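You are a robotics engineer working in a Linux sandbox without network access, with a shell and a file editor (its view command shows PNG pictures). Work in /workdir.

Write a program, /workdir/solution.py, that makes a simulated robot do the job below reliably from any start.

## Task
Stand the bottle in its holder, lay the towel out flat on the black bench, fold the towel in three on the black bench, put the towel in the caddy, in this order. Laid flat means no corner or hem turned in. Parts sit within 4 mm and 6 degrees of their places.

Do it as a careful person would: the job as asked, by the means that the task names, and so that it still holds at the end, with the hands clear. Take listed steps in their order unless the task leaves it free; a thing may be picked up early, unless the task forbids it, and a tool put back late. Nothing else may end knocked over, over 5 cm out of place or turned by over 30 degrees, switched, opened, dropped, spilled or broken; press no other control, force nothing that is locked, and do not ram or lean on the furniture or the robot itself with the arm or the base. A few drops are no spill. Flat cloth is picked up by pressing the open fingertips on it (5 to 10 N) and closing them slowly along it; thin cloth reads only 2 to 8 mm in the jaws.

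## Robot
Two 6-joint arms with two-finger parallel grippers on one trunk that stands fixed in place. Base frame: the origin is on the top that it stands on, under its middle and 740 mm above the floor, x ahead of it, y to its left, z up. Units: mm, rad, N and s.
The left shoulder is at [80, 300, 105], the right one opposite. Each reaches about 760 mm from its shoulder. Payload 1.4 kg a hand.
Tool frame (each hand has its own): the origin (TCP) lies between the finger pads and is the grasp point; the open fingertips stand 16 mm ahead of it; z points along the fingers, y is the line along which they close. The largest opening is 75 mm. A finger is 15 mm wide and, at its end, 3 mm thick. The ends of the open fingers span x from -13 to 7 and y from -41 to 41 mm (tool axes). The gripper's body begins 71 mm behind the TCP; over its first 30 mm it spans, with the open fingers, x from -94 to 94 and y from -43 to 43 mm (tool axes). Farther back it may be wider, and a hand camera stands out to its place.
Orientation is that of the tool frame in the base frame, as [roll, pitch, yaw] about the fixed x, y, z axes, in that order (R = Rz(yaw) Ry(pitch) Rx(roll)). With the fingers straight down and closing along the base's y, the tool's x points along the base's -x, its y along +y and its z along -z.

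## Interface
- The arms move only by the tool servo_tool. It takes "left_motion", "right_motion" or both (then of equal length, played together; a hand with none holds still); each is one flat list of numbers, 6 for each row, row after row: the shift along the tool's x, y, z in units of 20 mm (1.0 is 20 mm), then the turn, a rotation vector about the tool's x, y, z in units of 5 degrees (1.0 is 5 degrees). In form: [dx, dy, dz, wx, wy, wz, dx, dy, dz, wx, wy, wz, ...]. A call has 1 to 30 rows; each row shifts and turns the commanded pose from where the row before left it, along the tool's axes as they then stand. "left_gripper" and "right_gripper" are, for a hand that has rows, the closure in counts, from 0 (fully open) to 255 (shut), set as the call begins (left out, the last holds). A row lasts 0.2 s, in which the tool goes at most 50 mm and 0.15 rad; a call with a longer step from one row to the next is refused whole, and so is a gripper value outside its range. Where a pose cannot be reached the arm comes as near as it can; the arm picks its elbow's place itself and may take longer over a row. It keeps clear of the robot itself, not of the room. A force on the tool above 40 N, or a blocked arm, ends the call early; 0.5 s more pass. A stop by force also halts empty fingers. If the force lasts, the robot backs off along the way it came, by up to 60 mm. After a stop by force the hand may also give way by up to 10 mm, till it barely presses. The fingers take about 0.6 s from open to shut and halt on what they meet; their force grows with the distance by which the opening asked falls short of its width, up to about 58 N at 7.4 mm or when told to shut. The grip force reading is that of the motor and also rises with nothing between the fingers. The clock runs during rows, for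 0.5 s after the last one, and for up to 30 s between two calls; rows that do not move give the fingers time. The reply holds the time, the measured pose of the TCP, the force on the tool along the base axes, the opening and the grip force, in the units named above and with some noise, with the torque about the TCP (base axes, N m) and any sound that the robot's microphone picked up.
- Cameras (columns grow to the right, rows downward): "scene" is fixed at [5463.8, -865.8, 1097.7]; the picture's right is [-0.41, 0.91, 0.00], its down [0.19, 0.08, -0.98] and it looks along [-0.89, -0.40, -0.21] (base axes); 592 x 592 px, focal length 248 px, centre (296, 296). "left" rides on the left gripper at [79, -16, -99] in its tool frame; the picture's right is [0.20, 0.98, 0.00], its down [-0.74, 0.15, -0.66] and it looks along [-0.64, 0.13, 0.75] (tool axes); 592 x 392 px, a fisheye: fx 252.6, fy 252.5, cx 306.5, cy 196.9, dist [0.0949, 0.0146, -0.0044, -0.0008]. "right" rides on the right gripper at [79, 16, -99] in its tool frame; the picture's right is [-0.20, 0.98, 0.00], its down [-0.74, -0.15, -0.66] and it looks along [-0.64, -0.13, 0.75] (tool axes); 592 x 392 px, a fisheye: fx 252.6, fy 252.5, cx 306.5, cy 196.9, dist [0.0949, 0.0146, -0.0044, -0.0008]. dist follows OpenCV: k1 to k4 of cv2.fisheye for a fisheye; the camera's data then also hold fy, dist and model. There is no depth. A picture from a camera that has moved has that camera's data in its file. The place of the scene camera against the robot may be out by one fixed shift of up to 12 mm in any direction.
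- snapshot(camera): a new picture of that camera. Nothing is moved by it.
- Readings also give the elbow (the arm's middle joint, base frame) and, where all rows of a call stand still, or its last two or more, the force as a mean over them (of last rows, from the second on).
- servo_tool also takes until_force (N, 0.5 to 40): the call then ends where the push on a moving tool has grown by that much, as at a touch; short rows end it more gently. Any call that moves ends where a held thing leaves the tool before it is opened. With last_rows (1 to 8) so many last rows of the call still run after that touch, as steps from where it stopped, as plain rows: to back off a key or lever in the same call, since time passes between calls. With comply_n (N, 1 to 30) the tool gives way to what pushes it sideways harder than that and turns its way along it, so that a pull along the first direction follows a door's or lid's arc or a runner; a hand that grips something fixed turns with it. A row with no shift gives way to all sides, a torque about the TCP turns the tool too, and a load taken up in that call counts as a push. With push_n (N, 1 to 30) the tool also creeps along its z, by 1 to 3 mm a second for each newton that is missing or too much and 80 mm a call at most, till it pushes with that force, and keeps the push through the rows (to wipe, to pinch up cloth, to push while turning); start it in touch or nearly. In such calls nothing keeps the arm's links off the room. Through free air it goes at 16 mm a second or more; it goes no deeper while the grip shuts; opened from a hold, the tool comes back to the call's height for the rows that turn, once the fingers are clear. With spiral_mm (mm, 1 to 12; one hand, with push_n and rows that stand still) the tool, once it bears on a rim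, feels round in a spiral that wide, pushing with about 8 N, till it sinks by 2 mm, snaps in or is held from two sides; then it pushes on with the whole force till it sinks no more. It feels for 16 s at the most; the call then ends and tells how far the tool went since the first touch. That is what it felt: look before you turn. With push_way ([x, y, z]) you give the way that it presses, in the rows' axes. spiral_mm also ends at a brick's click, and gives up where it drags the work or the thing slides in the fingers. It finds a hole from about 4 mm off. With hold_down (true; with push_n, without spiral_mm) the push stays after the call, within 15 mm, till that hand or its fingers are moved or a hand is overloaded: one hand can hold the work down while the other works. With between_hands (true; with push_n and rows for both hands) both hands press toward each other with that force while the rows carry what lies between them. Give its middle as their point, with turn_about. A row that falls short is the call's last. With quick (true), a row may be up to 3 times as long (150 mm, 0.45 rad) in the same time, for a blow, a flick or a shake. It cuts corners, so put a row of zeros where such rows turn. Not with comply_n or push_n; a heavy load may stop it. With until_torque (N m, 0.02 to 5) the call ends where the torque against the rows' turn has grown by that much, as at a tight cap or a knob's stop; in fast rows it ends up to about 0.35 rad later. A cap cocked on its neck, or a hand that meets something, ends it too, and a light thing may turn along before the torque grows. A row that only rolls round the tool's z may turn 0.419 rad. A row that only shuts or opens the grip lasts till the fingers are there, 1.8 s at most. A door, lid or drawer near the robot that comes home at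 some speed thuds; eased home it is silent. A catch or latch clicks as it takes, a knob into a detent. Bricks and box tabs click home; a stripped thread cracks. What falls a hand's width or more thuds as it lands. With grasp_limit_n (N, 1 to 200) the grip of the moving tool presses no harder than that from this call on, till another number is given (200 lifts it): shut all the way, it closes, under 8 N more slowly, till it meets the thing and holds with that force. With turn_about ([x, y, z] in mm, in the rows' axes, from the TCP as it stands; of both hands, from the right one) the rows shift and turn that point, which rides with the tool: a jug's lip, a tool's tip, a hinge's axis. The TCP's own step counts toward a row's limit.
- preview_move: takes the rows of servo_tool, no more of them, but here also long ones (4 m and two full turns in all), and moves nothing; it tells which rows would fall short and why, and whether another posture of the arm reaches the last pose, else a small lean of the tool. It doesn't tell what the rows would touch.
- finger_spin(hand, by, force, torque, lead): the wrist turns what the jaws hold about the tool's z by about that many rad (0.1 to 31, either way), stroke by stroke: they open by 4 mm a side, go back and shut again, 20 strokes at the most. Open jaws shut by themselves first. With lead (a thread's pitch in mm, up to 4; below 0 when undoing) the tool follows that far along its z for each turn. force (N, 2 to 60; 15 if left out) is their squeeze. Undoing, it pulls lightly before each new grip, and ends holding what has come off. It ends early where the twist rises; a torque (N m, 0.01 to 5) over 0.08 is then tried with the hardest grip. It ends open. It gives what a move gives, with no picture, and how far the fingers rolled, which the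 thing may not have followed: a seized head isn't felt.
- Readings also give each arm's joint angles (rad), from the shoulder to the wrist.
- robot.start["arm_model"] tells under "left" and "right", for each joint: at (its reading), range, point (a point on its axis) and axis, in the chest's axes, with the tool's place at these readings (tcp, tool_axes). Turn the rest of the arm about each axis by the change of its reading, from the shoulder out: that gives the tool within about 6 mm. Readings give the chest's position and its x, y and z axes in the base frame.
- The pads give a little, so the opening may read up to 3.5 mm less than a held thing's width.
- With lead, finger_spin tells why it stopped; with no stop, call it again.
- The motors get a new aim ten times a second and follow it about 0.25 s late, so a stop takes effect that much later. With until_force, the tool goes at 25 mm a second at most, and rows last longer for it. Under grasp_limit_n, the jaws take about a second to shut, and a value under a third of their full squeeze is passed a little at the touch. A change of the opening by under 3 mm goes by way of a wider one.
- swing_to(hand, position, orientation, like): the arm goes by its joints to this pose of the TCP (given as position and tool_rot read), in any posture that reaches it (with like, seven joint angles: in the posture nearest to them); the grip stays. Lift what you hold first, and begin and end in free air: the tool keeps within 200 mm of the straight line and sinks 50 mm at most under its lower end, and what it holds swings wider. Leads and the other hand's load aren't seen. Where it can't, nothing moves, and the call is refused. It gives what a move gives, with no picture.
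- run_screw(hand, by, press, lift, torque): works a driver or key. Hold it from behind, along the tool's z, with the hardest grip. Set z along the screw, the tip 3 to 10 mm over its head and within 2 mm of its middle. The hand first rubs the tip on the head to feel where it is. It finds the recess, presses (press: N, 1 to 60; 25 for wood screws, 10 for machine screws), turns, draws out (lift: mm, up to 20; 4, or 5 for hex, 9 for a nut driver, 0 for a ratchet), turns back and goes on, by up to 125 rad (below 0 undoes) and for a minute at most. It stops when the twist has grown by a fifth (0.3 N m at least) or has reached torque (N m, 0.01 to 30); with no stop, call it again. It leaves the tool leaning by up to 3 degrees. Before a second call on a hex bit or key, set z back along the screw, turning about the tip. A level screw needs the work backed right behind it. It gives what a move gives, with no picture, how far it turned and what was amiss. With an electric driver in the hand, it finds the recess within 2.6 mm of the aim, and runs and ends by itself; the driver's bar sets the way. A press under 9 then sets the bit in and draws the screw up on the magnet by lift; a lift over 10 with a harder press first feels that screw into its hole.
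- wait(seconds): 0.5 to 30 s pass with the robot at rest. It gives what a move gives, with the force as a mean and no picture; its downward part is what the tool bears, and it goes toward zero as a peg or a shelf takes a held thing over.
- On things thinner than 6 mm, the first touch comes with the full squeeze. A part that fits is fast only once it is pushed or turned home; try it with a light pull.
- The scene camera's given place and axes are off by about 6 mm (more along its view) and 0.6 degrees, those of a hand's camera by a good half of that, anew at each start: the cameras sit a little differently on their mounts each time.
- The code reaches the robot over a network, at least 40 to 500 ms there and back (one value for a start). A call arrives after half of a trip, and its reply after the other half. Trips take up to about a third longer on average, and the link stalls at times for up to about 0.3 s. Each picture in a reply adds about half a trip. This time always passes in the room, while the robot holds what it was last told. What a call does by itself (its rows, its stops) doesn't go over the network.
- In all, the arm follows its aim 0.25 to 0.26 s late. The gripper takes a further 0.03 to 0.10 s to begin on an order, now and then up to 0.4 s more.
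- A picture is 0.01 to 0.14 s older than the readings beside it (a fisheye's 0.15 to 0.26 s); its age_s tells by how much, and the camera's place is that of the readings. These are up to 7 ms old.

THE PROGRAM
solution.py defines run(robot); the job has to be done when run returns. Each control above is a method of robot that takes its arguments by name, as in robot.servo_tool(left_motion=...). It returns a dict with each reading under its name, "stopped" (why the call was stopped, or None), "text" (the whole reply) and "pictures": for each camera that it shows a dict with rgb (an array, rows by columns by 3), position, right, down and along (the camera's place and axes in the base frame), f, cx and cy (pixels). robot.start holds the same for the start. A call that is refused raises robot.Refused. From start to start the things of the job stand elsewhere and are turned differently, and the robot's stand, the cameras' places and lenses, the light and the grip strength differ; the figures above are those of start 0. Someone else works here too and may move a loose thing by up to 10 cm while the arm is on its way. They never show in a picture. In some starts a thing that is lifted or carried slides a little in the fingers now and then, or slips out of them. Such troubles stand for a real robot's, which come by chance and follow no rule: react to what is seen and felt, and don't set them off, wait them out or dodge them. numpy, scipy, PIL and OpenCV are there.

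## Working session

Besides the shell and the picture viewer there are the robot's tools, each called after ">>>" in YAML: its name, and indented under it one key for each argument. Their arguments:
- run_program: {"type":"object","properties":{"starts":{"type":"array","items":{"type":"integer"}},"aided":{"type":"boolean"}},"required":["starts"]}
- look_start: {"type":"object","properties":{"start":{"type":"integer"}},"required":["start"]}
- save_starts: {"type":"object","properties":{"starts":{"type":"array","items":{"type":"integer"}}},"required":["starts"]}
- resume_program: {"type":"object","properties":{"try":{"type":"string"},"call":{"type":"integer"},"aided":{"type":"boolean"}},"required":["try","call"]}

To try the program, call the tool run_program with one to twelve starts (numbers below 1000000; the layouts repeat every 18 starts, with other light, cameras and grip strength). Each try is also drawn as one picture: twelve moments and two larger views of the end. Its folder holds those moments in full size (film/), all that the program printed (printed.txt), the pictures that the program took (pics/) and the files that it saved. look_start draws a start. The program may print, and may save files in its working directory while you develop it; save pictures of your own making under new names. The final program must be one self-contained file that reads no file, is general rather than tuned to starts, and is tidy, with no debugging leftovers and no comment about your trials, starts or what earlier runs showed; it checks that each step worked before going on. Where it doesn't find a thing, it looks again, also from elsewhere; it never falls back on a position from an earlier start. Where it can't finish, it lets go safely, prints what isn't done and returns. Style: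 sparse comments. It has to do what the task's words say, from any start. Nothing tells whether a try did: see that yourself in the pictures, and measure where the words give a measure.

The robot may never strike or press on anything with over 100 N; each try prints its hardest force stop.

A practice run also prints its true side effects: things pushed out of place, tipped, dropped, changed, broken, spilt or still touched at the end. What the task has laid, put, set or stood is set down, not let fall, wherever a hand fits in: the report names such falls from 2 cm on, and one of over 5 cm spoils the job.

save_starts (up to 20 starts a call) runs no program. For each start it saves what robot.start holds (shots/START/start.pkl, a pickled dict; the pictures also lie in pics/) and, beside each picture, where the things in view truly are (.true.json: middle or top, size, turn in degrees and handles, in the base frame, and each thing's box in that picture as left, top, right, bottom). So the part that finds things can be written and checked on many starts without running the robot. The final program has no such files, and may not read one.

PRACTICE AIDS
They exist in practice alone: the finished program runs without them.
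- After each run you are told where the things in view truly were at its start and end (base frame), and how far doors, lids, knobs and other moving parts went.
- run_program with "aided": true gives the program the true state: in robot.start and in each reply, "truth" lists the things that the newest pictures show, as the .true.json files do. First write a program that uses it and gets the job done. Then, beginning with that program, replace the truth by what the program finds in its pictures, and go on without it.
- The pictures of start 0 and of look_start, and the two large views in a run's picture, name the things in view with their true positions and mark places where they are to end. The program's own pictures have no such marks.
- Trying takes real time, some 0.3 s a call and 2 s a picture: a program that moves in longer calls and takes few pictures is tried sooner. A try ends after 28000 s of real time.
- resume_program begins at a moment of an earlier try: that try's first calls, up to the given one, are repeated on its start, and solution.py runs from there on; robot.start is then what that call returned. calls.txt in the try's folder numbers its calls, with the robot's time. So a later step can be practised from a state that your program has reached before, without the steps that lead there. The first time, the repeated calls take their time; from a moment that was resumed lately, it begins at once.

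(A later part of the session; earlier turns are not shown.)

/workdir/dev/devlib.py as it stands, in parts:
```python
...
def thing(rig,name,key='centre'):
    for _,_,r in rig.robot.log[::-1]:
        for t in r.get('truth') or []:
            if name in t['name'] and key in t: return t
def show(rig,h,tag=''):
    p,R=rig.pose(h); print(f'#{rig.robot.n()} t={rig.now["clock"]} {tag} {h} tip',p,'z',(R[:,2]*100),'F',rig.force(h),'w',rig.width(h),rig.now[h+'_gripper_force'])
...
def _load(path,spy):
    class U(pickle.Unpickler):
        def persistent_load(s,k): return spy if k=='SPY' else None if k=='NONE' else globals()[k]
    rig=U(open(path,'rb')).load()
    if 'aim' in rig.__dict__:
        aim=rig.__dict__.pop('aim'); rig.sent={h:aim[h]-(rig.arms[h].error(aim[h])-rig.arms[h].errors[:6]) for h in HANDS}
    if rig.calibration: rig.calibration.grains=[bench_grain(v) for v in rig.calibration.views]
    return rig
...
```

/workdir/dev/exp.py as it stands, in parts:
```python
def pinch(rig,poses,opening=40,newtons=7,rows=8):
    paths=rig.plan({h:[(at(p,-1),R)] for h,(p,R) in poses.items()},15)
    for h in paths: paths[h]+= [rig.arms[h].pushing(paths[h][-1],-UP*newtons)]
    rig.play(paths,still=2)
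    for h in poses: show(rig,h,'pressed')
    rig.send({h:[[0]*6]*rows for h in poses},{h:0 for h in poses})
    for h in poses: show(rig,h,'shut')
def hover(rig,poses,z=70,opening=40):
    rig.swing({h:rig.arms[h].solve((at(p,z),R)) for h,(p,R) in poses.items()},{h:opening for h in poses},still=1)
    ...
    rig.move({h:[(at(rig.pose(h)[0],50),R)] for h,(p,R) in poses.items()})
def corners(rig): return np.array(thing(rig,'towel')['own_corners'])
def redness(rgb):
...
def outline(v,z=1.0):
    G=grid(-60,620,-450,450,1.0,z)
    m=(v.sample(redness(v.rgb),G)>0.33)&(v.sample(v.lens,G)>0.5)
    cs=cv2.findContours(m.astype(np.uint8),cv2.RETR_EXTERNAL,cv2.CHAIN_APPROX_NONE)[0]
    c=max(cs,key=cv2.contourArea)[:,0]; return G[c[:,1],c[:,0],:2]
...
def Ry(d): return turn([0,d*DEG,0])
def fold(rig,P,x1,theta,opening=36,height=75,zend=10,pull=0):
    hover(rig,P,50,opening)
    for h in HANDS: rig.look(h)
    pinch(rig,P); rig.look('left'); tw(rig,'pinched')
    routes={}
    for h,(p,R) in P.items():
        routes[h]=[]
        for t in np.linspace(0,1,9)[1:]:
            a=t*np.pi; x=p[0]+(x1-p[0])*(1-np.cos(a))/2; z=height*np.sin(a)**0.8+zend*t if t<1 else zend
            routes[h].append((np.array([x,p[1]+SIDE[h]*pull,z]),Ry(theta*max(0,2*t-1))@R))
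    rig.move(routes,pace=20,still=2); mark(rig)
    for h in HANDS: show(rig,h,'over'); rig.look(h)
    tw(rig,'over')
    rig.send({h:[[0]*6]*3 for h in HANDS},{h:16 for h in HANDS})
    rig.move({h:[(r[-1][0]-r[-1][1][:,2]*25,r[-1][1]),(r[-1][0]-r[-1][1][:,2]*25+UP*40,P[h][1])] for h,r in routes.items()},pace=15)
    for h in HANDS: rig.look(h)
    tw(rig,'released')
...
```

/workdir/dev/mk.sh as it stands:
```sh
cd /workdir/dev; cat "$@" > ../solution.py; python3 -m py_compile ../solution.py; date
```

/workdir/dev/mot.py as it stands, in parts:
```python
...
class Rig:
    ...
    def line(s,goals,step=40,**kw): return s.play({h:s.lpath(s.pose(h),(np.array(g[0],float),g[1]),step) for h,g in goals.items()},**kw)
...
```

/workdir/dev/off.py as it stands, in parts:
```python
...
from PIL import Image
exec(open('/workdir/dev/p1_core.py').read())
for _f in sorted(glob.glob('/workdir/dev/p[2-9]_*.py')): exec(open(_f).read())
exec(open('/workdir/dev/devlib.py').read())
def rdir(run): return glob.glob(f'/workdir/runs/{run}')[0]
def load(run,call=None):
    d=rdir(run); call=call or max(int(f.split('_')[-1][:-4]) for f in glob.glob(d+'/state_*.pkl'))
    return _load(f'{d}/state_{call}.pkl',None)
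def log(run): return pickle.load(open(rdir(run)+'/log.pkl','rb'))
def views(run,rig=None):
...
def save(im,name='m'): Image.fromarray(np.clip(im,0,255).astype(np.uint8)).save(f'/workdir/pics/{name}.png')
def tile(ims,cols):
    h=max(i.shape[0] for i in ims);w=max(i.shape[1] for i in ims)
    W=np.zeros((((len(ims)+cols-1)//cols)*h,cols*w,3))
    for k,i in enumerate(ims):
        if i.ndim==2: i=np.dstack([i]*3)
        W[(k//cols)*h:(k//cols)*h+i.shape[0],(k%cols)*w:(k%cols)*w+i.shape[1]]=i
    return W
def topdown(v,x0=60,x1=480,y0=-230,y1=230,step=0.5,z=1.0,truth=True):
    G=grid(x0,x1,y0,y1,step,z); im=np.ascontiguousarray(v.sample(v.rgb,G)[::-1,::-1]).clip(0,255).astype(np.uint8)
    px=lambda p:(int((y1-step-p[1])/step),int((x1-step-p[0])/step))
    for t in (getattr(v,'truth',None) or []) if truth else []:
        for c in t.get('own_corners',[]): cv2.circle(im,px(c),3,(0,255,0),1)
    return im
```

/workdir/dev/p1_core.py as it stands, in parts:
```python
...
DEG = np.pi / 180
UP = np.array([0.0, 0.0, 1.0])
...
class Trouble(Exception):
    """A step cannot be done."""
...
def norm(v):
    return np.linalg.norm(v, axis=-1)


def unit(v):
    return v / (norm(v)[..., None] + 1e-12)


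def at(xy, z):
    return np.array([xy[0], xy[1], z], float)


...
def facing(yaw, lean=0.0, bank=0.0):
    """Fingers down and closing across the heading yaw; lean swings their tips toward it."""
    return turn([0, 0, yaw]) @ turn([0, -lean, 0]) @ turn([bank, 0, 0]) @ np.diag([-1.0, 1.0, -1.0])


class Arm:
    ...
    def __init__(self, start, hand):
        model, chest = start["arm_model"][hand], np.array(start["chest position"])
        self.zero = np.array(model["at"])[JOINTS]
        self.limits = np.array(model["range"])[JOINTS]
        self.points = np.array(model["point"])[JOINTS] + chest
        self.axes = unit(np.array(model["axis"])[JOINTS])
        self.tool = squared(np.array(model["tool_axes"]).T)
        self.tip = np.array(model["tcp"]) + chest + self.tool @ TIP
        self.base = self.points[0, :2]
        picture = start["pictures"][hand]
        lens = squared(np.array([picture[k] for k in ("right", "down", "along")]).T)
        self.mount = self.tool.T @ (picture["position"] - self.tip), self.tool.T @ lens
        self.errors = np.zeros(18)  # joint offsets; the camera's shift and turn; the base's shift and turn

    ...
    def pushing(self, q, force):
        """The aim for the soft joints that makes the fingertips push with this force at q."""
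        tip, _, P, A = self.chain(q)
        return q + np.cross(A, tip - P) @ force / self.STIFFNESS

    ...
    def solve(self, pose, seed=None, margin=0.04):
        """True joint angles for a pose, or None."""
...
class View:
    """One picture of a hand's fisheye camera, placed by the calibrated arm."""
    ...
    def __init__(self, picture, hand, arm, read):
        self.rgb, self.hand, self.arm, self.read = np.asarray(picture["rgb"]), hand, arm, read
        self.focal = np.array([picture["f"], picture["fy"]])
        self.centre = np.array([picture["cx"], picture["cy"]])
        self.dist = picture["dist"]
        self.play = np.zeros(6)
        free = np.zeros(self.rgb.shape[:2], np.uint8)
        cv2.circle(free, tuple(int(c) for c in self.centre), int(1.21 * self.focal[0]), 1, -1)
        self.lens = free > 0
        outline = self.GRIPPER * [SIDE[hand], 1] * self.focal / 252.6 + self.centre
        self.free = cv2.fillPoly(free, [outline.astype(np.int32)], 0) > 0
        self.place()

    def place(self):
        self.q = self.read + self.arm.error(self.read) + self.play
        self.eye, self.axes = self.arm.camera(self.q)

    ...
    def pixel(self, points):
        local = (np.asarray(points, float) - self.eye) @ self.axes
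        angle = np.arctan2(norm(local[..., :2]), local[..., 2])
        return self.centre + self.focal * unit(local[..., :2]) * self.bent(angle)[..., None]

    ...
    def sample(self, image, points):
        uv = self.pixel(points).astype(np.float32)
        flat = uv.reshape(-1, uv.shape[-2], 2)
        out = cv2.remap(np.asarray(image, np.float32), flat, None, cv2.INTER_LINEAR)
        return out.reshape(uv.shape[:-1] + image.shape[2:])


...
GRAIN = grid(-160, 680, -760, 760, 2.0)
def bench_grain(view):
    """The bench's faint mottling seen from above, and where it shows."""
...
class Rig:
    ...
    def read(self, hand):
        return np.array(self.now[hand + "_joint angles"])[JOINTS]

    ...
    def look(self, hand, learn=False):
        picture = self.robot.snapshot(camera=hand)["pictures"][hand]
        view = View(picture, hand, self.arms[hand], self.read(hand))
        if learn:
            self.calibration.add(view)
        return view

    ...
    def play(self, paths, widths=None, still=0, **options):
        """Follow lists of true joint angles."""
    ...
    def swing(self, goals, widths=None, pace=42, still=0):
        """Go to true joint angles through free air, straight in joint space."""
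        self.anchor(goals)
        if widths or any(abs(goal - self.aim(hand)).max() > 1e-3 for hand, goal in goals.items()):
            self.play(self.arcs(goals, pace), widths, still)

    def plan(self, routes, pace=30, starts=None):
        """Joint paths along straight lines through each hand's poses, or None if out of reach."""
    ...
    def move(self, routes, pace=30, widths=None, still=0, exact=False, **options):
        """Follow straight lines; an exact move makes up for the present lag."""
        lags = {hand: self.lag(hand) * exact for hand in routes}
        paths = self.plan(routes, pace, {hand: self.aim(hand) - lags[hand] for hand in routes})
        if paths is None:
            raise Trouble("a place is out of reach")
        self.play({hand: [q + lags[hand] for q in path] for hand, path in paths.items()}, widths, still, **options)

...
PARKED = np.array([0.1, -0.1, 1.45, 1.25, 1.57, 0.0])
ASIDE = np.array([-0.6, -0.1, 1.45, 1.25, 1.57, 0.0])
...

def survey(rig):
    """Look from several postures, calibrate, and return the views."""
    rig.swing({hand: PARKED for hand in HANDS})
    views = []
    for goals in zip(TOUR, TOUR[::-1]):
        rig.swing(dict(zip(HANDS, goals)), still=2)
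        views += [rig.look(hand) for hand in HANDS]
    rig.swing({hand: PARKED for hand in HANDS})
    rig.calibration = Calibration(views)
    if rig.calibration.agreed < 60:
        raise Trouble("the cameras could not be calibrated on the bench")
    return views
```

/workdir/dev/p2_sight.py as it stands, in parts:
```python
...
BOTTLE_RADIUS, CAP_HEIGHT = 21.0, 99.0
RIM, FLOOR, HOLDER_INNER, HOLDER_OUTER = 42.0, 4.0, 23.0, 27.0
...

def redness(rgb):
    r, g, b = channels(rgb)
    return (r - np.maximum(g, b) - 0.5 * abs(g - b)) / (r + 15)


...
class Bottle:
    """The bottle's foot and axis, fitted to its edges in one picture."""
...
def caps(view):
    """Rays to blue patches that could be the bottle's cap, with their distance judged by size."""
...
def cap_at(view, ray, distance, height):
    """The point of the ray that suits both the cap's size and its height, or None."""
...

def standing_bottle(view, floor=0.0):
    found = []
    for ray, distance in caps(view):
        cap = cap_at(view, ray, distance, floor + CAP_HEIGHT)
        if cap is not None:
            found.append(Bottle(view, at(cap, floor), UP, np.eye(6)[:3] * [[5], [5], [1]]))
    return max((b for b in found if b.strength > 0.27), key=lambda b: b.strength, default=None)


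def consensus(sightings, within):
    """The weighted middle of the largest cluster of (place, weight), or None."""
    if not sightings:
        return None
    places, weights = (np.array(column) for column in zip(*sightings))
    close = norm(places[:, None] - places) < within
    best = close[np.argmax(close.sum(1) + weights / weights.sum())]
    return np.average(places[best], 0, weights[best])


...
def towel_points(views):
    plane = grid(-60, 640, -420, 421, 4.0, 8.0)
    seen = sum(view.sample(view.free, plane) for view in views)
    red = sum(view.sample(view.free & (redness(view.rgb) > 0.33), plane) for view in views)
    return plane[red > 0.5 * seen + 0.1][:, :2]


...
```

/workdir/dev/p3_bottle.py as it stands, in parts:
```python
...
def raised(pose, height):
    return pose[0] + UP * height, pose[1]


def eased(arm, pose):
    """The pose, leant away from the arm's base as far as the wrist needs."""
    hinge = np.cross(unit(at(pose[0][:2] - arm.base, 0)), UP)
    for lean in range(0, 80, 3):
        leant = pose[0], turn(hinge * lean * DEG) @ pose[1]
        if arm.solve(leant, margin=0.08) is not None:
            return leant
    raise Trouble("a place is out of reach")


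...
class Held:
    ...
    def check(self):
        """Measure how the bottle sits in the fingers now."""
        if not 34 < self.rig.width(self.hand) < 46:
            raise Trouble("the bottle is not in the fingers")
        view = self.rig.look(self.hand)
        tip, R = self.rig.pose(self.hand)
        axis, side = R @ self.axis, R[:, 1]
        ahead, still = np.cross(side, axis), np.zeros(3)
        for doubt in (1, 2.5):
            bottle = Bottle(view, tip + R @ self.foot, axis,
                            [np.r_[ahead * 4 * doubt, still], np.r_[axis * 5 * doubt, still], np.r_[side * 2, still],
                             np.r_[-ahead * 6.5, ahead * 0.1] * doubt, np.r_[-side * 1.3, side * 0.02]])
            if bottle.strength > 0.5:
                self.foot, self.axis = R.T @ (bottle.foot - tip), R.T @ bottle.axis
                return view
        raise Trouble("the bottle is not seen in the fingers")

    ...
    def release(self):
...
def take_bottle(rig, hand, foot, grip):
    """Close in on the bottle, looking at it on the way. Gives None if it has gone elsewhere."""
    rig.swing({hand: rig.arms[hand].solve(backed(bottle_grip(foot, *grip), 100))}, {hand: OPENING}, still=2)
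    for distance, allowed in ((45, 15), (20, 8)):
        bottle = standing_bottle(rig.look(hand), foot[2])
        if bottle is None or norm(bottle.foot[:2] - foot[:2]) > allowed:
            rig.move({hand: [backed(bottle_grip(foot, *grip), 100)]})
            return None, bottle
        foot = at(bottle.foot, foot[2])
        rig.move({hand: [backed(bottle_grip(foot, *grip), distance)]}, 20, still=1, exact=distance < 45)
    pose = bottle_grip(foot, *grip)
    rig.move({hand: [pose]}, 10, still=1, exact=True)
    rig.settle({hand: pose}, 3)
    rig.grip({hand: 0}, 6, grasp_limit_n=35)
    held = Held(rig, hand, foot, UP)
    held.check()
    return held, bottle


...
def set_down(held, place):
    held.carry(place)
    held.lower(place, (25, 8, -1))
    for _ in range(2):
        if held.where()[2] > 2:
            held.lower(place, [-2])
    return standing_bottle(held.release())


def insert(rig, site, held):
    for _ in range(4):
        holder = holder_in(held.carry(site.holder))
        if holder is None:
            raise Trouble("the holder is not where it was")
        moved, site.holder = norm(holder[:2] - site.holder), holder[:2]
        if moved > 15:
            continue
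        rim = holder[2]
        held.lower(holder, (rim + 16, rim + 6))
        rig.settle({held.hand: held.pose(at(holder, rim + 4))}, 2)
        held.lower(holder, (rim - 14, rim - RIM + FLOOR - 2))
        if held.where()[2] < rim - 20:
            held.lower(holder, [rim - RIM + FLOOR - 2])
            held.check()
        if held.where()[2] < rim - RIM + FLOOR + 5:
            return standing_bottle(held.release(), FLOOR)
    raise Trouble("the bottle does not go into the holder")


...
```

View /workdir/pics/m.png

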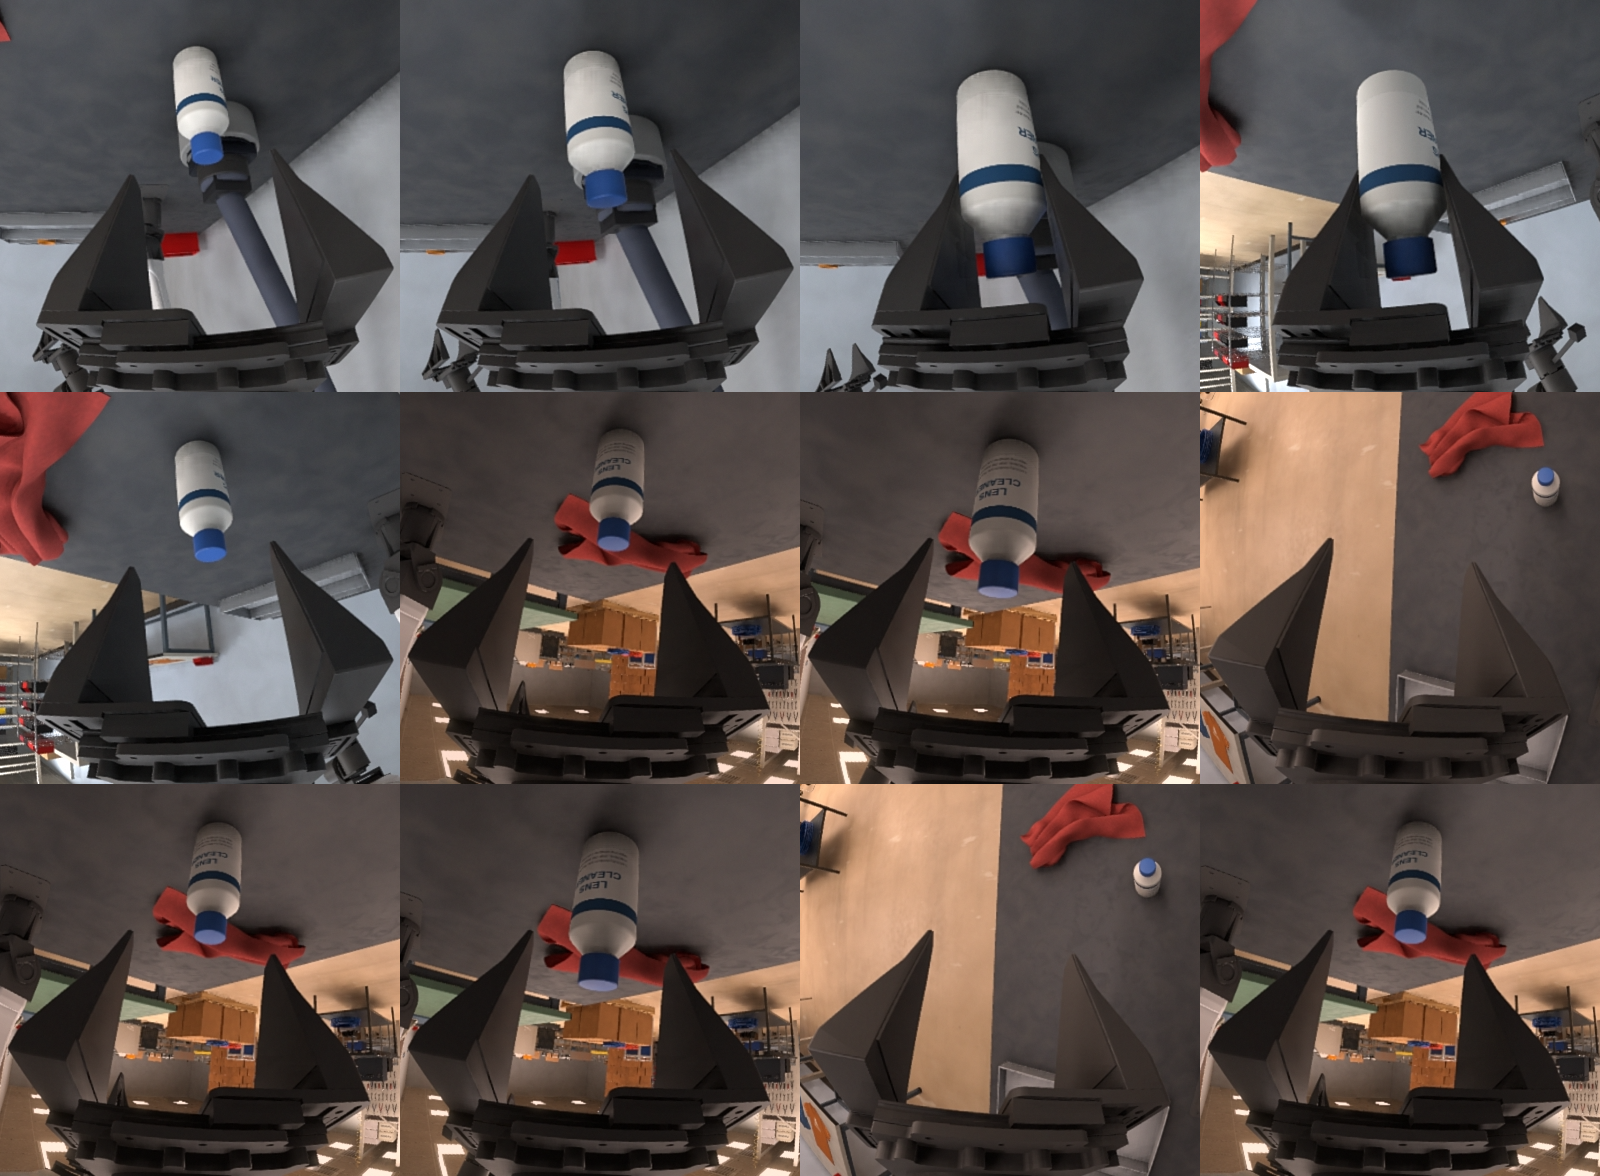

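```bash
cd /workdir/dev; python3 - <<'E'
s=open('p1_core.py').read()
s=s.replace('''        self.errors = np.zeros(18)''','''        self.tint = np.ones(3, np.float32)  # gains that take the colour cast out of the camera
        self.errors = np.zeros(18)''')
s=s.replace('''        self.rgb, self.hand, self.arm, self.read = np.asarray(picture["rgb"]), hand, arm, read
''','''        self.raw, self.hand, self.arm, self.read = np.asarray(picture["rgb"]), hand, arm, read
''')
s=s.replace("free = np.zeros(self.rgb.shape[:2], np.uint8)","free = np.zeros(self.raw.shape[:2], np.uint8)")
s=s.replace('''    def place(self):''','''    @property
    def rgb(self):
        return self.raw * self.arm.tint

    def place(self):''')
s=s.replace('''        raise Trouble("the cameras could not be calibrated on the bench")
''','''        raise Trouble("the cameras could not be calibrated on the bench")
    balance(rig)
''')
s=s.replace('''def survey(rig):''','''def balance(rig):
    for hand, arm in rig.arms.items():
        bench = [view.sample(view.raw, GRAIN)[mask > 0][::20]
                 for view, (_, mask) in zip(rig.calibration.views, rig.calibration.grains) if view.hand == hand]
        colours = np.vstack(bench) + 1
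        arm.tint = np.median(colours.mean(1, keepdims=True) / colours, 0)


def survey(rig):''')
open('p1_core.py','w').write(s)
s=open('devlib.py').read()
s=s.replace("    if rig.calibration: rig.calibration.grains=[bench_grain(v) for v in rig.calibration.views]","""    for v in (rig.calibration.views if rig.calibration else [])+list(getattr(getattr(rig,'site',None),'views',[])):
        if 'rgb' in v.__dict__: v.raw=v.__dict__.pop('rgb')
    old=not hasattr(rig.arms['left'],'tint')
    for a in rig.arms.values() if old else (): a.tint=np.ones(3,np.float32)
    if rig.calibration:
        rig.calibration.grains=[bench_grain(v) for v in rig.calibration.views]
        if old: balance(rig)""")
open('devlib.py','w').write(s)
E
cat > s1.py <<'E'
from off import *
for s in (1,2,3,4,6,7,8,11):
    rig=load(f'031_start{s}'); V=views(f'031_start{s}',rig)[:24]
    print(s,[np.round(a.tint,2).tolist() for a in rig.arms.values()])
    out=[];bad=[];cols=[]
    for v in V:
        T=[t for t in v.truth if 'bottle' in t['name']]
        f=[]
        for ray,d in caps(v):
            cap=cap_at(v,ray,d,99)
            if cap is not None: f.append(Bottle(v,at(cap,0),UP,np.eye(6)[:3]*[[5],[5],[1]]))
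        good=[b for b in f if T and norm(b.foot[:2]-T[0]['centre'][:2])<30]
        bad+=[round(float(b.strength),2) for b in f if b not in good]
        vis=T and T[0]['centre'][2]<60 and v.width>70 and v.sample(v.free,np.array([T[0]['centre']])+[0,0,45])[0]>0.5
        if good: out.append(int(100*max(b.strength for b in good)))
        elif vis: out.append(f'miss{v.i}')
    print('   ',out,'false',bad)
E
python3 s1.py
```

```text
1 [[0.9599999785423279, 1.0, 1.0399999618530273], [1.0299999713897705, 0.9900000095367432, 0.9800000190734863]]
    [36, 42, 59, 40, 50, 37, 73, 79, 72, 74, 57, 61, 54, 58] false [0.13]
2 [[1.0099999904632568, 0.9900000095367432, 1.0], [0.9800000190734863, 1.0, 1.0199999809265137]]
    [31, 42, 53, 49, 54, 41, 46, 36, 72, 76, 16, 63, 60] false []
3 [[0.9800000190734863, 1.0099999904632568, 1.0099999904632568], [0.9800000190734863, 1.0099999904632568, 1.0199999809265137]]
    [36, 38, 52, 35, 44, 34, 64, 68, 62, 55, 'miss49', 26, 24] false [0.11, 0.06, 0.08]
4 [[1.0299999713897705, 1.0199999809265137, 0.949999988079071], [1.0499999523162842, 1.0099999904632568, 0.9399999976158142]]
    [33, 37, 39, 39, 29, 67, 69, 64, 64, 57] false []
6 [[0.9100000262260437, 1.0299999713897705, 1.0700000524520874], [1.0399999618530273, 1.0099999904632568, 0.9599999785423279]]
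    [47, 58, 30, 55, 40, 72, 82, 81, 70, 60, 61, 29, 61, 60, 31, 61, 61, 30] false [0.09, 0.11]
7 [[0.9399999976158142, 1.0099999904632568, 1.0499999523162842], [0.9800000190734863, 1.0, 1.0199999809265137]]
    [36, 41, 35, 56, 40, 73, 82, 81, 67, 58, 57, 24, 24] false []
8 [[1.059999942779541, 1.0099999904632568, 0.9399999976158142], [1.0199999809265137, 1.0099999904632568, 0.9599999785423279]]
    [40, 57, 26, 54, 41, 72, 77, 68, 56, 61, 52, 49] false []
11 [[1.0199999809265137, 1.0, 0.9800000190734863], [1.0, 1.0, 1.0099999904632568]]
    [48, 57, 44, 50, 39, 71, 74, 66, 60, 61, 58, 57] false []
```

```bash
cd /workdir/dev; python3 - <<'E'
s=open('p2_sight.py').read()
a=s.index('def standing_bottle('); b=s.index('def consensus')
s=s[:a]+'''def standing_bottle(view, floor=0.0, expected=None):
    places = [cap_at(view, ray, distance, floor + CAP_HEIGHT) for ray, distance in caps(view)] + [expected]
    found = [Bottle(view, at(p, floor), UP, np.eye(6)[:3] * [[5], [5], [1]]) for p in places if p is not None]
    least = 0.19 if expected is None else 0.33
    return max((b for b in found if b.strength > least), key=lambda b: b.strength, default=None)


'''+s[b:]
open('p2_sight.py','w').write(s)
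s=open('p3_bottle.py').read()
s=s.replace("standing_bottle(rig.look(hand), foot[2])","standing_bottle(rig.look(hand), foot[2], foot)")
s=s.replace("return standing_bottle(held.release())","return standing_bottle(held.release(), 0, place)")
s=s.replace("return standing_bottle(held.release(), FLOOR)","return standing_bottle(held.release(), FLOOR, holder)")
s=s.replace("bottle.strength > 0.5:","bottle.strength > 0.42:")
open('p3_bottle.py','w').write(s)
E
cat > s1.py <<'E'
from off import *
ims=[]
for s in range(12):
    rig=load(f'007_start{s}',19); V=rig.views
    T=[t for _,_,r in log(f'007_start{s}') for t in r.get('truth') or [] if t['name']=='towel'][-1]
    P=towel_points(V); c=(P.min(0)+P.max(0))/2
    v=max([V[0],V[9]],key=lambda v:v.sample(v.free,np.c_[P,0*P[:,0]]).mean()+0.01*(v is V[9]))
    v.truth=[T]; im=topdown(v,c[0]-140,c[0]+140,c[1]-130,c[1]+130,0.7)
    ims.append(np.clip(im*1.25,0,255))
save(tile(ims,4))
E
python3 s1.py
```

```text
(no output)
```

View /workdir/pics/m.png

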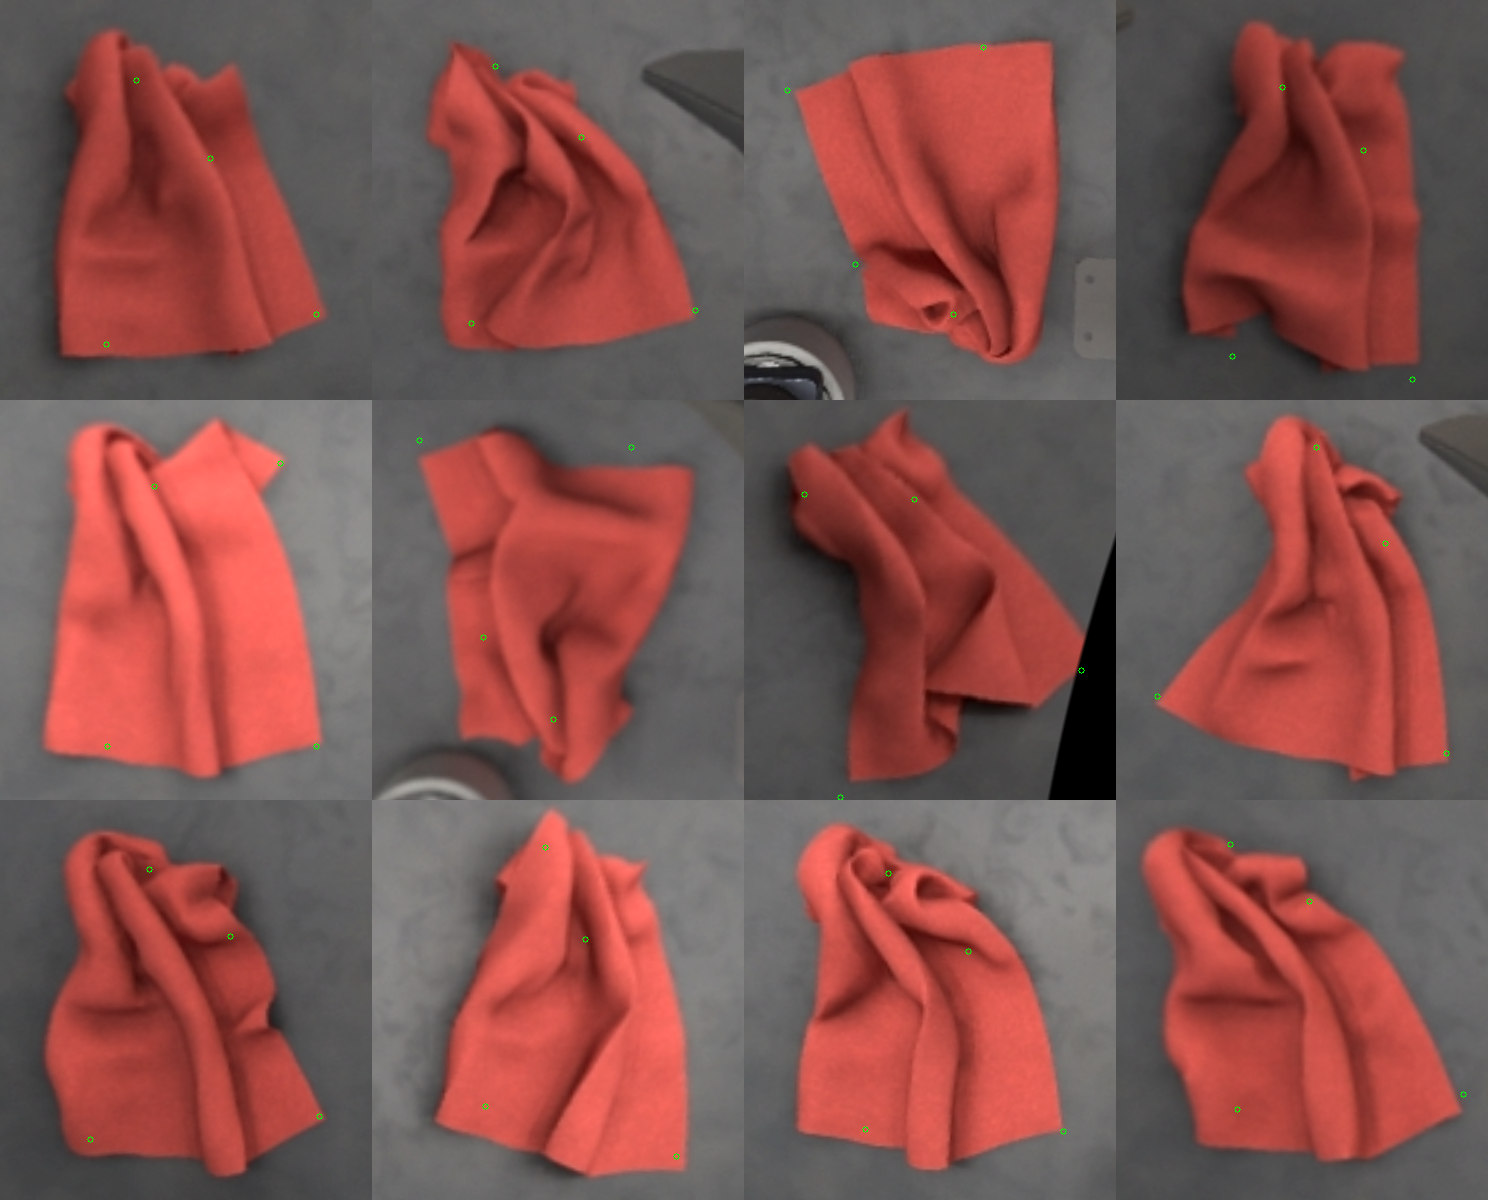

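```bash
cd /workdir/dev; for r in 009 010 011 012 013 014 015 016 017 018 019 020 021 022 023; do echo == $r; grep -h TOWEL ../runs/${r}_start11/printed.txt | tail -2 | cut -c1-170; done; cat > s1.py <<'E'
from off import *
ims=[]
for r,i in (('016',-1),('017',-1),('020',-1),('023',-1),('026',-1)):
    V=views(r+'_start11'); ims.append(np.clip(topdown(V[i],100,480,-190,190,0.75,truth=False)*1.2,0,255))
V=[v for v in views('026_start11') if v.eye[2]>400]; ims.append(np.clip(topdown(V[0],100,480,-190,190,0.75,truth=False)*1.2,0,255))
save(tile(ims,3))
E
python3 s1.py
```

```text
== 009
#28  TOWEL [300.0, 83.0, 14.0] [[340, 62, 1], [380, 117, 1], [195, 112, 1], [210, -23, 2]] open 0.35 top 49.0
#31  TOWEL [293.0, 74.0, 16.0] [[341, 59, 1], [380, 117, 1], [195, 112, 1], [204, -40, 42]] open 0.39 top 56.0
== 010
#36  TOWEL [315.0, 37.0, 52.0] [[375, 35, 1], [377, 112, 1], [162, 32, 10], [297, -47, 188]] open 0.31 top 203.0
== 011
#47  TOWEL [254.0, -100.0, 15.0] [[278, -123, 17], [357, -22, 1], [295, -148, 6], [169, -197, 43]] open 0.34 top 59.0
#50  TOWEL [254.0, -100.0, 15.0] [[278, -123, 17], [357, -22, 1], [295, -148, 6], [169, -197, 43]] open 0.34 top 59.0
== 012
#32 half 135 TOWEL [300.0, 84.0, 14.0] [[340, 62, 1], [380, 117, 1], [195, 112, 1], [205, -46, 1]] open 0.36 top 49.0
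#34 half 142 TOWEL [300.0, 84.0, 14.0] [[340, 62, 1], [380, 117, 1], [195, 112, 1], [205, -46, 1]] open 0.36 top 49.0
== 013
== 014
== 015
#36 half 138 TOWEL [292.0, 29.0, 28.0] [[336, 27, 1], [374, 94, 1], [237, 120, 88], [226, -125, 61]] open 0.39 top 88.0
#38 half 145 TOWEL [293.0, 30.0, 29.0] [[336, 27, 1], [374, 94, 1], [238, 122, 88], [228, -125, 62]] open 0.39 top 88.0
== 016
#40 open TOWEL [270.0, 8.0, 2.0] [[425, -129, 3], [400, 157, 1], [131, 141, 13], [137, -139, 1]] open 0.95 top 21.0
#43 top TOWEL [270.0, 8.0, 2.0] [[425, -129, 3], [400, 157, 1], [131, 141, 13], [137, -139, 1]] open 0.95 top 21.0
== 017
#49  TOWEL [253.0, 9.0, 2.0] [[409, -129, 3], [385, 157, 1], [114, 147, 7], [117, -145, 1]] open 0.96 top 16.0
#51 top TOWEL [253.0, 9.0, 2.0] [[409, -129, 3], [385, 157, 1], [114, 147, 7], [117, -145, 1]] open 0.96 top 16.0
== 018
#62 180 40 TOWEL [280.0, 15.0, 11.0] [[439, -105, 4], [387, 168, 1], [187, 121, 68], [175, -122, 40]] open 0.82 top 68.0
#64 150 15 TOWEL [267.0, 11.0, 5.0] [[424, -121, 4], [390, 163, 1], [156, 120, 43], [144, -122, 15]] open 0.91 top 43.0
== 019
== 020
#67  TOWEL [267.0, 8.0, 1.0] [[414, -140, 3], [403, 146, 1], [117, 152, 7], [123, -134, 1]] open 0.98 top 12.0
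#70 top TOWEL [267.0, 8.0, 1.0] [[414, -140, 3], [403, 146, 1], [117, 152, 7], [123, -134, 1]] open 0.98 top 12.0
== 021
#84 released TOWEL [268.0, 8.0, 1.0] [[416, -138, 3], [403, 146, 1], [117, 152, 7], [124, -136, 1]] open 0.98 top 12.0
#89 top TOWEL [268.0, 8.0, 1.0] [[416, -138, 3], [403, 146, 1], [117, 152, 7], [124, -136, 1]] open 0.98 top 12.0
== 022
#84 released TOWEL [289.0, -8.0, 4.0] [[432, -131, 3], [379, 147, 1], [117, 62, 6], [317, -139, 3]] open 0.71 top 20.0
#87 top TOWEL [289.0, -8.0, 4.0] [[432, -131, 3], [379, 147, 1], [117, 62, 6], [317, -139, 3]] open 0.71 top 20.0
== 023
#91 released TOWEL [354.0, 3.0, 4.0] [[442, -144, 3], [436, 146, 1], [330, 144, 10], [332, -130, 4]] open 0.49 top 20.0
#94 top TOWEL [354.0, 3.0, 4.0] [[442, -144, 3], [436, 146, 1], [330, 144, 10], [332, -130, 4]] open 0.49 top 20.0
```

View /workdir/pics/m.png

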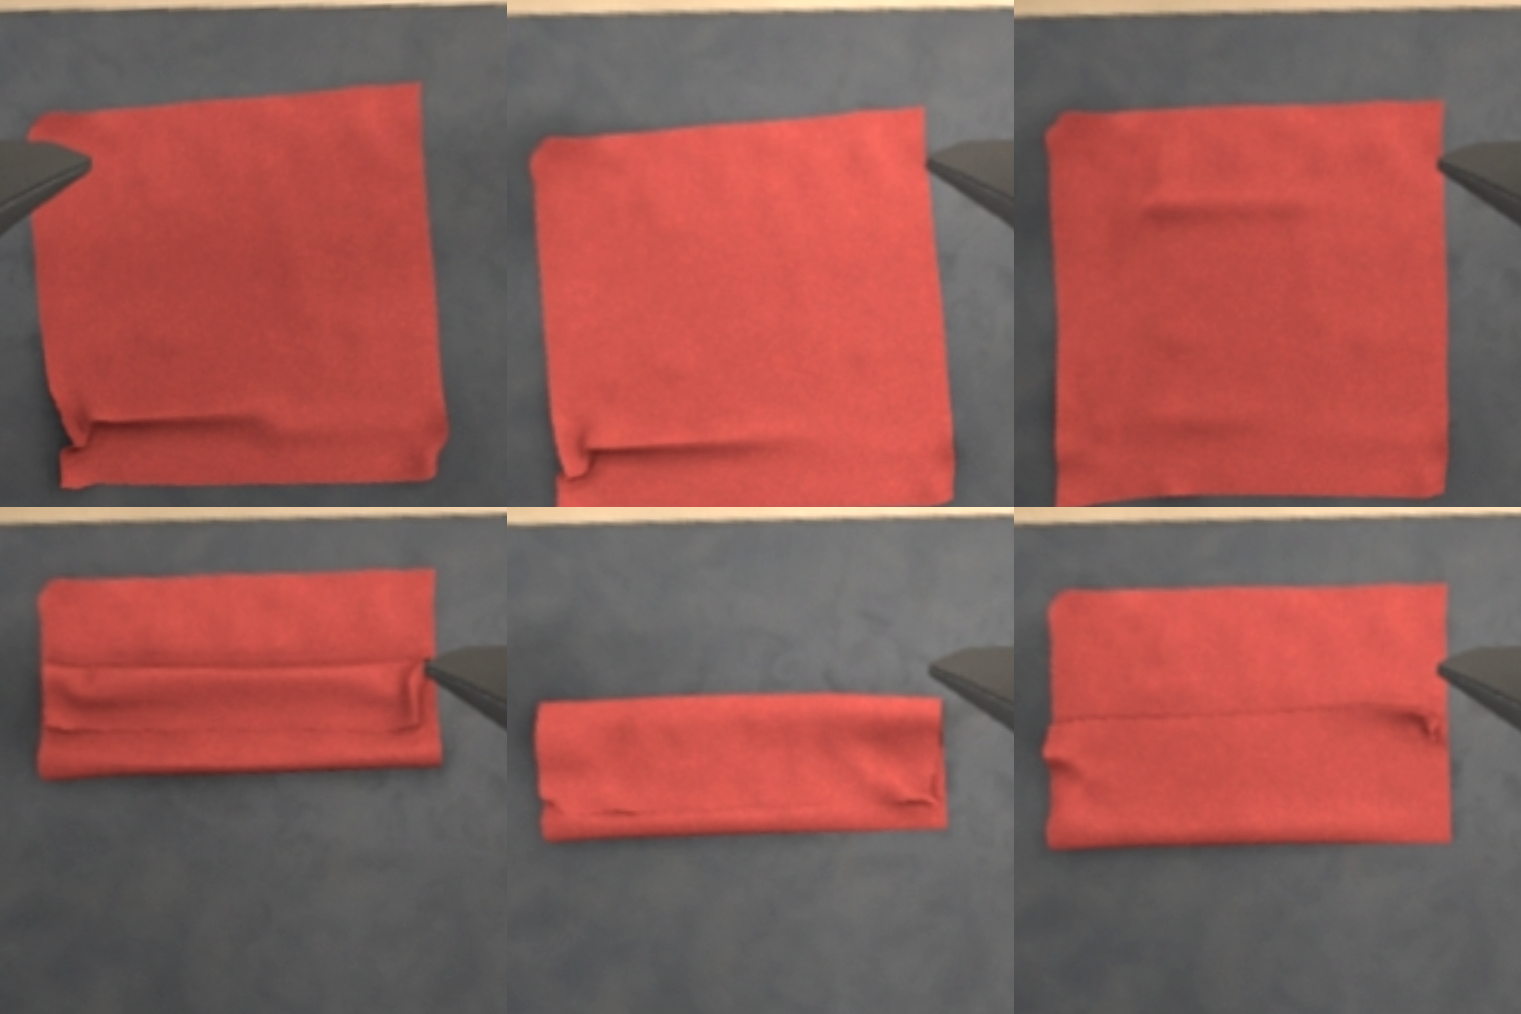

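```bash
cd /workdir/dev; cat > p4_cloth.py <<'E'


# ---------------------------------------------------------------- handling cloth

def hover(rig, spots, height, width):
    """Bring the fingertips over these (place, tool axes)."""
    rig.swing({hand: rig.arms[hand].solve(eased(rig.arms[hand], (at(p, height), R))) for hand, (p, R) in spots.items()},
              {hand: width for hand in spots}, still=1)


def press(rig, spots, newtons, strokes=None):
    """Set the fingertips on the bench at these (place, tool axes), then draw them along it by the strokes."""
    rig.move({hand: [(at(p, 18), R)] for hand, (p, R) in spots.items()}, 20, still=1)
    aims = {hand: p + np.clip(p - rig.pose(hand)[0][:2], -8, 8) for hand, (p, R) in spots.items()}
    down = rig.plan({hand: [(at(aims[hand], -1), R)] for hand, (_, R) in spots.items()}, 10)
    along = down and rig.plan({hand: [(at(aims[hand] + (strokes or {}).get(hand, 0), -1), R)]
                               for hand, (_, R) in spots.items()}, 6, {hand: down[hand][-1] for hand in spots})
    if not along:
        raise Trouble("a place on the towel is out of reach")
    rig.play({hand: down[hand] + [rig.arms[hand].pushing(q, -UP * newtons) for q in down[hand][-1:] + along[hand]]
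              for hand in spots}, still=1)


def lift_off(rig, hands, height=45, width=None):
    """Take the push off without sliding, and rise."""
    poses = {hand: rig.pose(hand) for hand in hands}
    rig.move({hand: [raised(pose, 4), eased(rig.arms[hand], (at(pose[0], height), pose[1]))]
              for hand, pose in poses.items()}, 20)
E
cat > t6.py <<'E'
RESUME=('020_start11',71)
def zoom(rig,h,p,tag):
    hover(rig,{h:(p-[35,0],facing(0))},70,75); rig.look(h); t=thing(rig,'towel'); print(tag,np.array(t['own_corners']).astype(int).tolist(),t['lies_open'])
def tipat(rig,h,d):
    c=outline(rig.look(h)); k=c@d; return c[k>k.max()-1.5].mean(0)
def go(rig):
    h='left'; rig.adrift=set(); rig.swing({'left':PARKED,'right':ASIDE})
    d=unit(np.array([1.,1.])); p=np.array([390.,150])
    for inset,n in ((5,3),(12,3),(22,3),(5,8)):
        zoom(rig,h,p,'before'); p=tipat(rig,h,d); print('tip',p)
        R=facing(-45*DEG); s=p-d*inset
        hover(rig,{h:(s,R)},50,0); press(rig,{h:(s,R)},n,{h:-d*45}); show(rig,h); lift_off(rig,[h])
        zoom(rig,h,p,f'inset {inset} n {n}')
        s=p-d*90; hover(rig,{h:(s,R)},50,0); press(rig,{h:(s,R)},3,{h:d*40}); lift_off(rig,[h])
E
python3 - <<'E'
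s=open('exp.py').read()
import re
s=s.replace('def hover(','def hover0(').replace('def eased(','def eased0(').replace('def redness(','def redness0(').replace('def pinch(','def pinch0(').replace('def fold(','def fold0(').replace('def corners(','def corners0(')
open('exp.py','w').write(s)
E
sh mk.sh p1_core.py p2_sight.py p3_bottle.py p4_cloth.py devlib.py exp.py t6.py
```

```text
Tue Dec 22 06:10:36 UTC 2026
```

>>> resume_program:
  try: "020_start11"
  call: 71
  aided: true

```text
start 11: the program ran to its end; ended at 211 s after 53 calls; force stops 0; side effects: none; picture: runs/032_start11/film.png
truly, at the start (base frame, mm): towel middle [300.0, 84.0, 14.0], its own corners [[340.0, 62.0, 1.0], [380.0, 117.0, 1.0], [195.0, 112.0, 1.0], [205.0, -46.0, 1.0]], 36% lying open; black bench top [125.0, 300.0, 0.0], turned 90.0 degrees; caddy top [265.0, 600.0, 4.0], turned 90.0 degrees; caddy middle [265.0, 630.0, 21.0], turned 90.0 degrees
truly, at the end (base frame, mm): towel middle [346.0, 94.0, 2.0], its own corners [[495.0, -52.0, 3.0], [481.0, 232.0, 1.0], [194.0, 237.0, 6.0], [205.0, -52.0, 1.0]], 97% lying open; black bench top [125.0, 300.0, 0.0], turned 90.0 degrees; caddy top [265.0, 600.0, 4.0], turned 90.0 degrees
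before [[414, -140, 3], [403, 146, 1], [117, 152, 7], [123, -134, 1]] 0.98
tip [390.7 148.7]
#78 t=138.3  left tip [358.8 117.   -1.8] z [   0.5    1.4 -100. ] F [ 3.6 -0.5  3.5] w 0.0 46.6
inset 5 n 3 [[414, -140, 3], [406, 149, 1], [117, 152, 7], [123, -134, 1]] 0.97
before [[435, -117, 3], [426, 173, 1], [134, 172, 6], [145, -116, 1]] 0.98
tip [410.9 177.1]
#91 t=158.4  left tip [374.4 142.3  -2. ] z [   0.7    1.4 -100. ] F [ 3.1 -0.3  4.3] w 0.1 46.1
inset 12 n 3 [[435, -116, 3], [425, 172, 1], [134, 172, 6], [145, -116, 1]] 0.98
before [[455, -94, 3], [447, 195, 1], [154, 195, 6], [164, -93, 1]] 0.97
tip [431.9 199. ]
#104 t=178.8  left tip [387.2 154.4  -1.7] z [   0.5    1.4 -100. ] F [ 4.2 -0.6  2.9] w 0.1 46.3
inset 22 n 3 [[455, -94, 3], [443, 190, 1], [154, 195, 6], [164, -93, 1]] 0.97
before [[475, -72, 3], [461, 212, 1], [173, 216, 6], [184, -72, 1]] 0.98
tip [445.4 217.4]
#117 t=199.0  left tip [416.9 188.8  -3.2] z [   1.8    1.9 -100. ] F [5.  0.  8.1] w 0.0 44.9
inset 5 n 8 [[475, -72, 3], [460, 211, 1], [173, 216, 6], [184, -72, 1]] 0.97
```

```bash
cd /workdir/dev; cat > s1.py <<'E'
from off import *
V=views('032_start11'); ims=[]
for v in V[1::3]+V[2::3]:
    c=outline(v) if 0 else None
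    T=[t for t in v.truth if t['name']=='towel'][0]['own_corners'][1]
    p=v.pixel(np.array(T)+[-18,0,0]).astype(int); im=v.rgb[max(0,p[1]-60):p[1]+60,p[0]-70:p[0]+70]
    ims.append(cv2.resize(im*1.4,None,fx=2.5,fy=2.5,interpolation=cv2.INTER_CUBIC))
save(tile(ims,4))
E
python3 s1.py
```

```text
(no output)
```

View /workdir/pics/m.png

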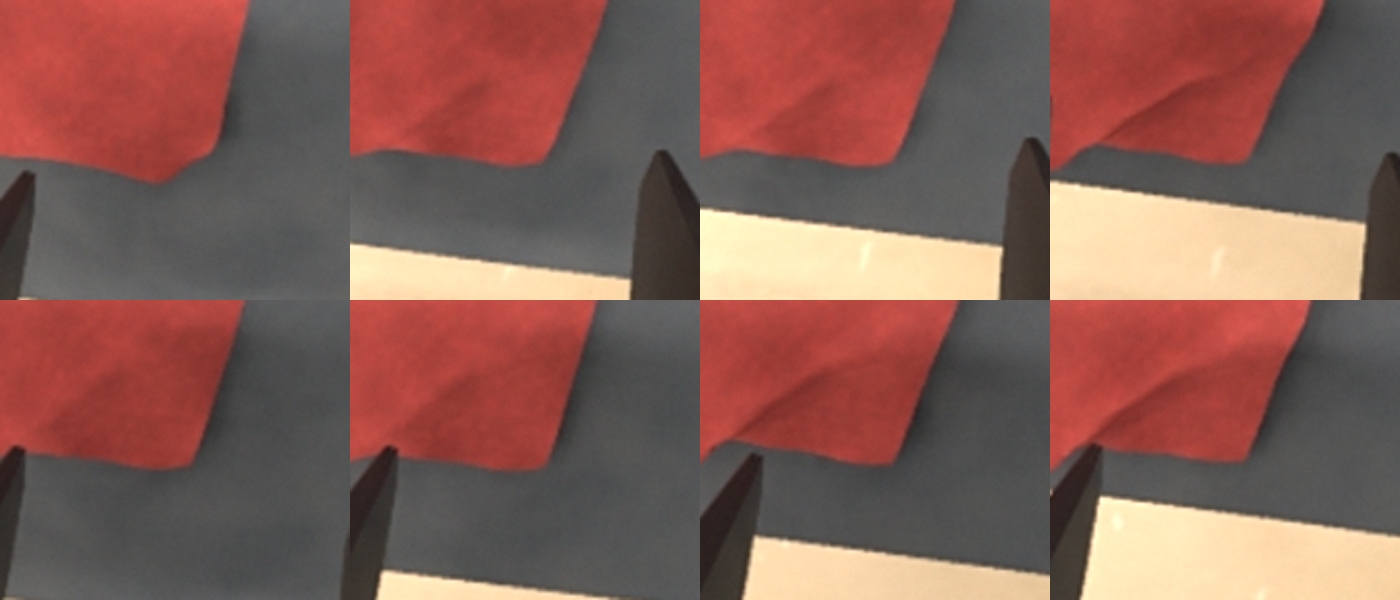

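```bash
cd /workdir/dev; cat > s1.py <<'E'
from off import *
V=views('032_start11'); L=views('026_start11')
ims=[]
for v in [V[1]]+[v for v in views('029_start11') if v.width<5][:1]+[v for v in views('026_start11') if v.width<5 and v.hand=='left'][:1]+[v for v in views('026_start11') if 30<v.width<50 and v.hand=='left'][:1]:
    im=np.clip(v.rgb*1.6,0,255).astype(np.uint8).copy(); print(v.hand,v.width,v.centre,v.focal)
    for x in range(0,592,50): cv2.line(im,(x,0),(x,392),(0,255,255) if x%100==0 else (0,120,120),1)
    for y in range(0,392,50): cv2.line(im,(0,y),(592,y),(0,255,255) if y%100==0 else (0,120,120),1)
    cv2.polylines(im,[(View.GRIPPER*v.focal/252.6+v.centre).astype(np.int32)],True,(255,255,0),1)
    ims.append(im)
save(tile(ims,2))
E
python3 s1.py
```

```text
left 74.9 [306.5 196.9] [252.6 252.5]
left 3.3 [306.5 196.9] [252.6 252.5]
left 1.5 [306.5 196.9] [252.6 252.5]
left 39.5 [306.5 196.9] [252.6 252.5]
```

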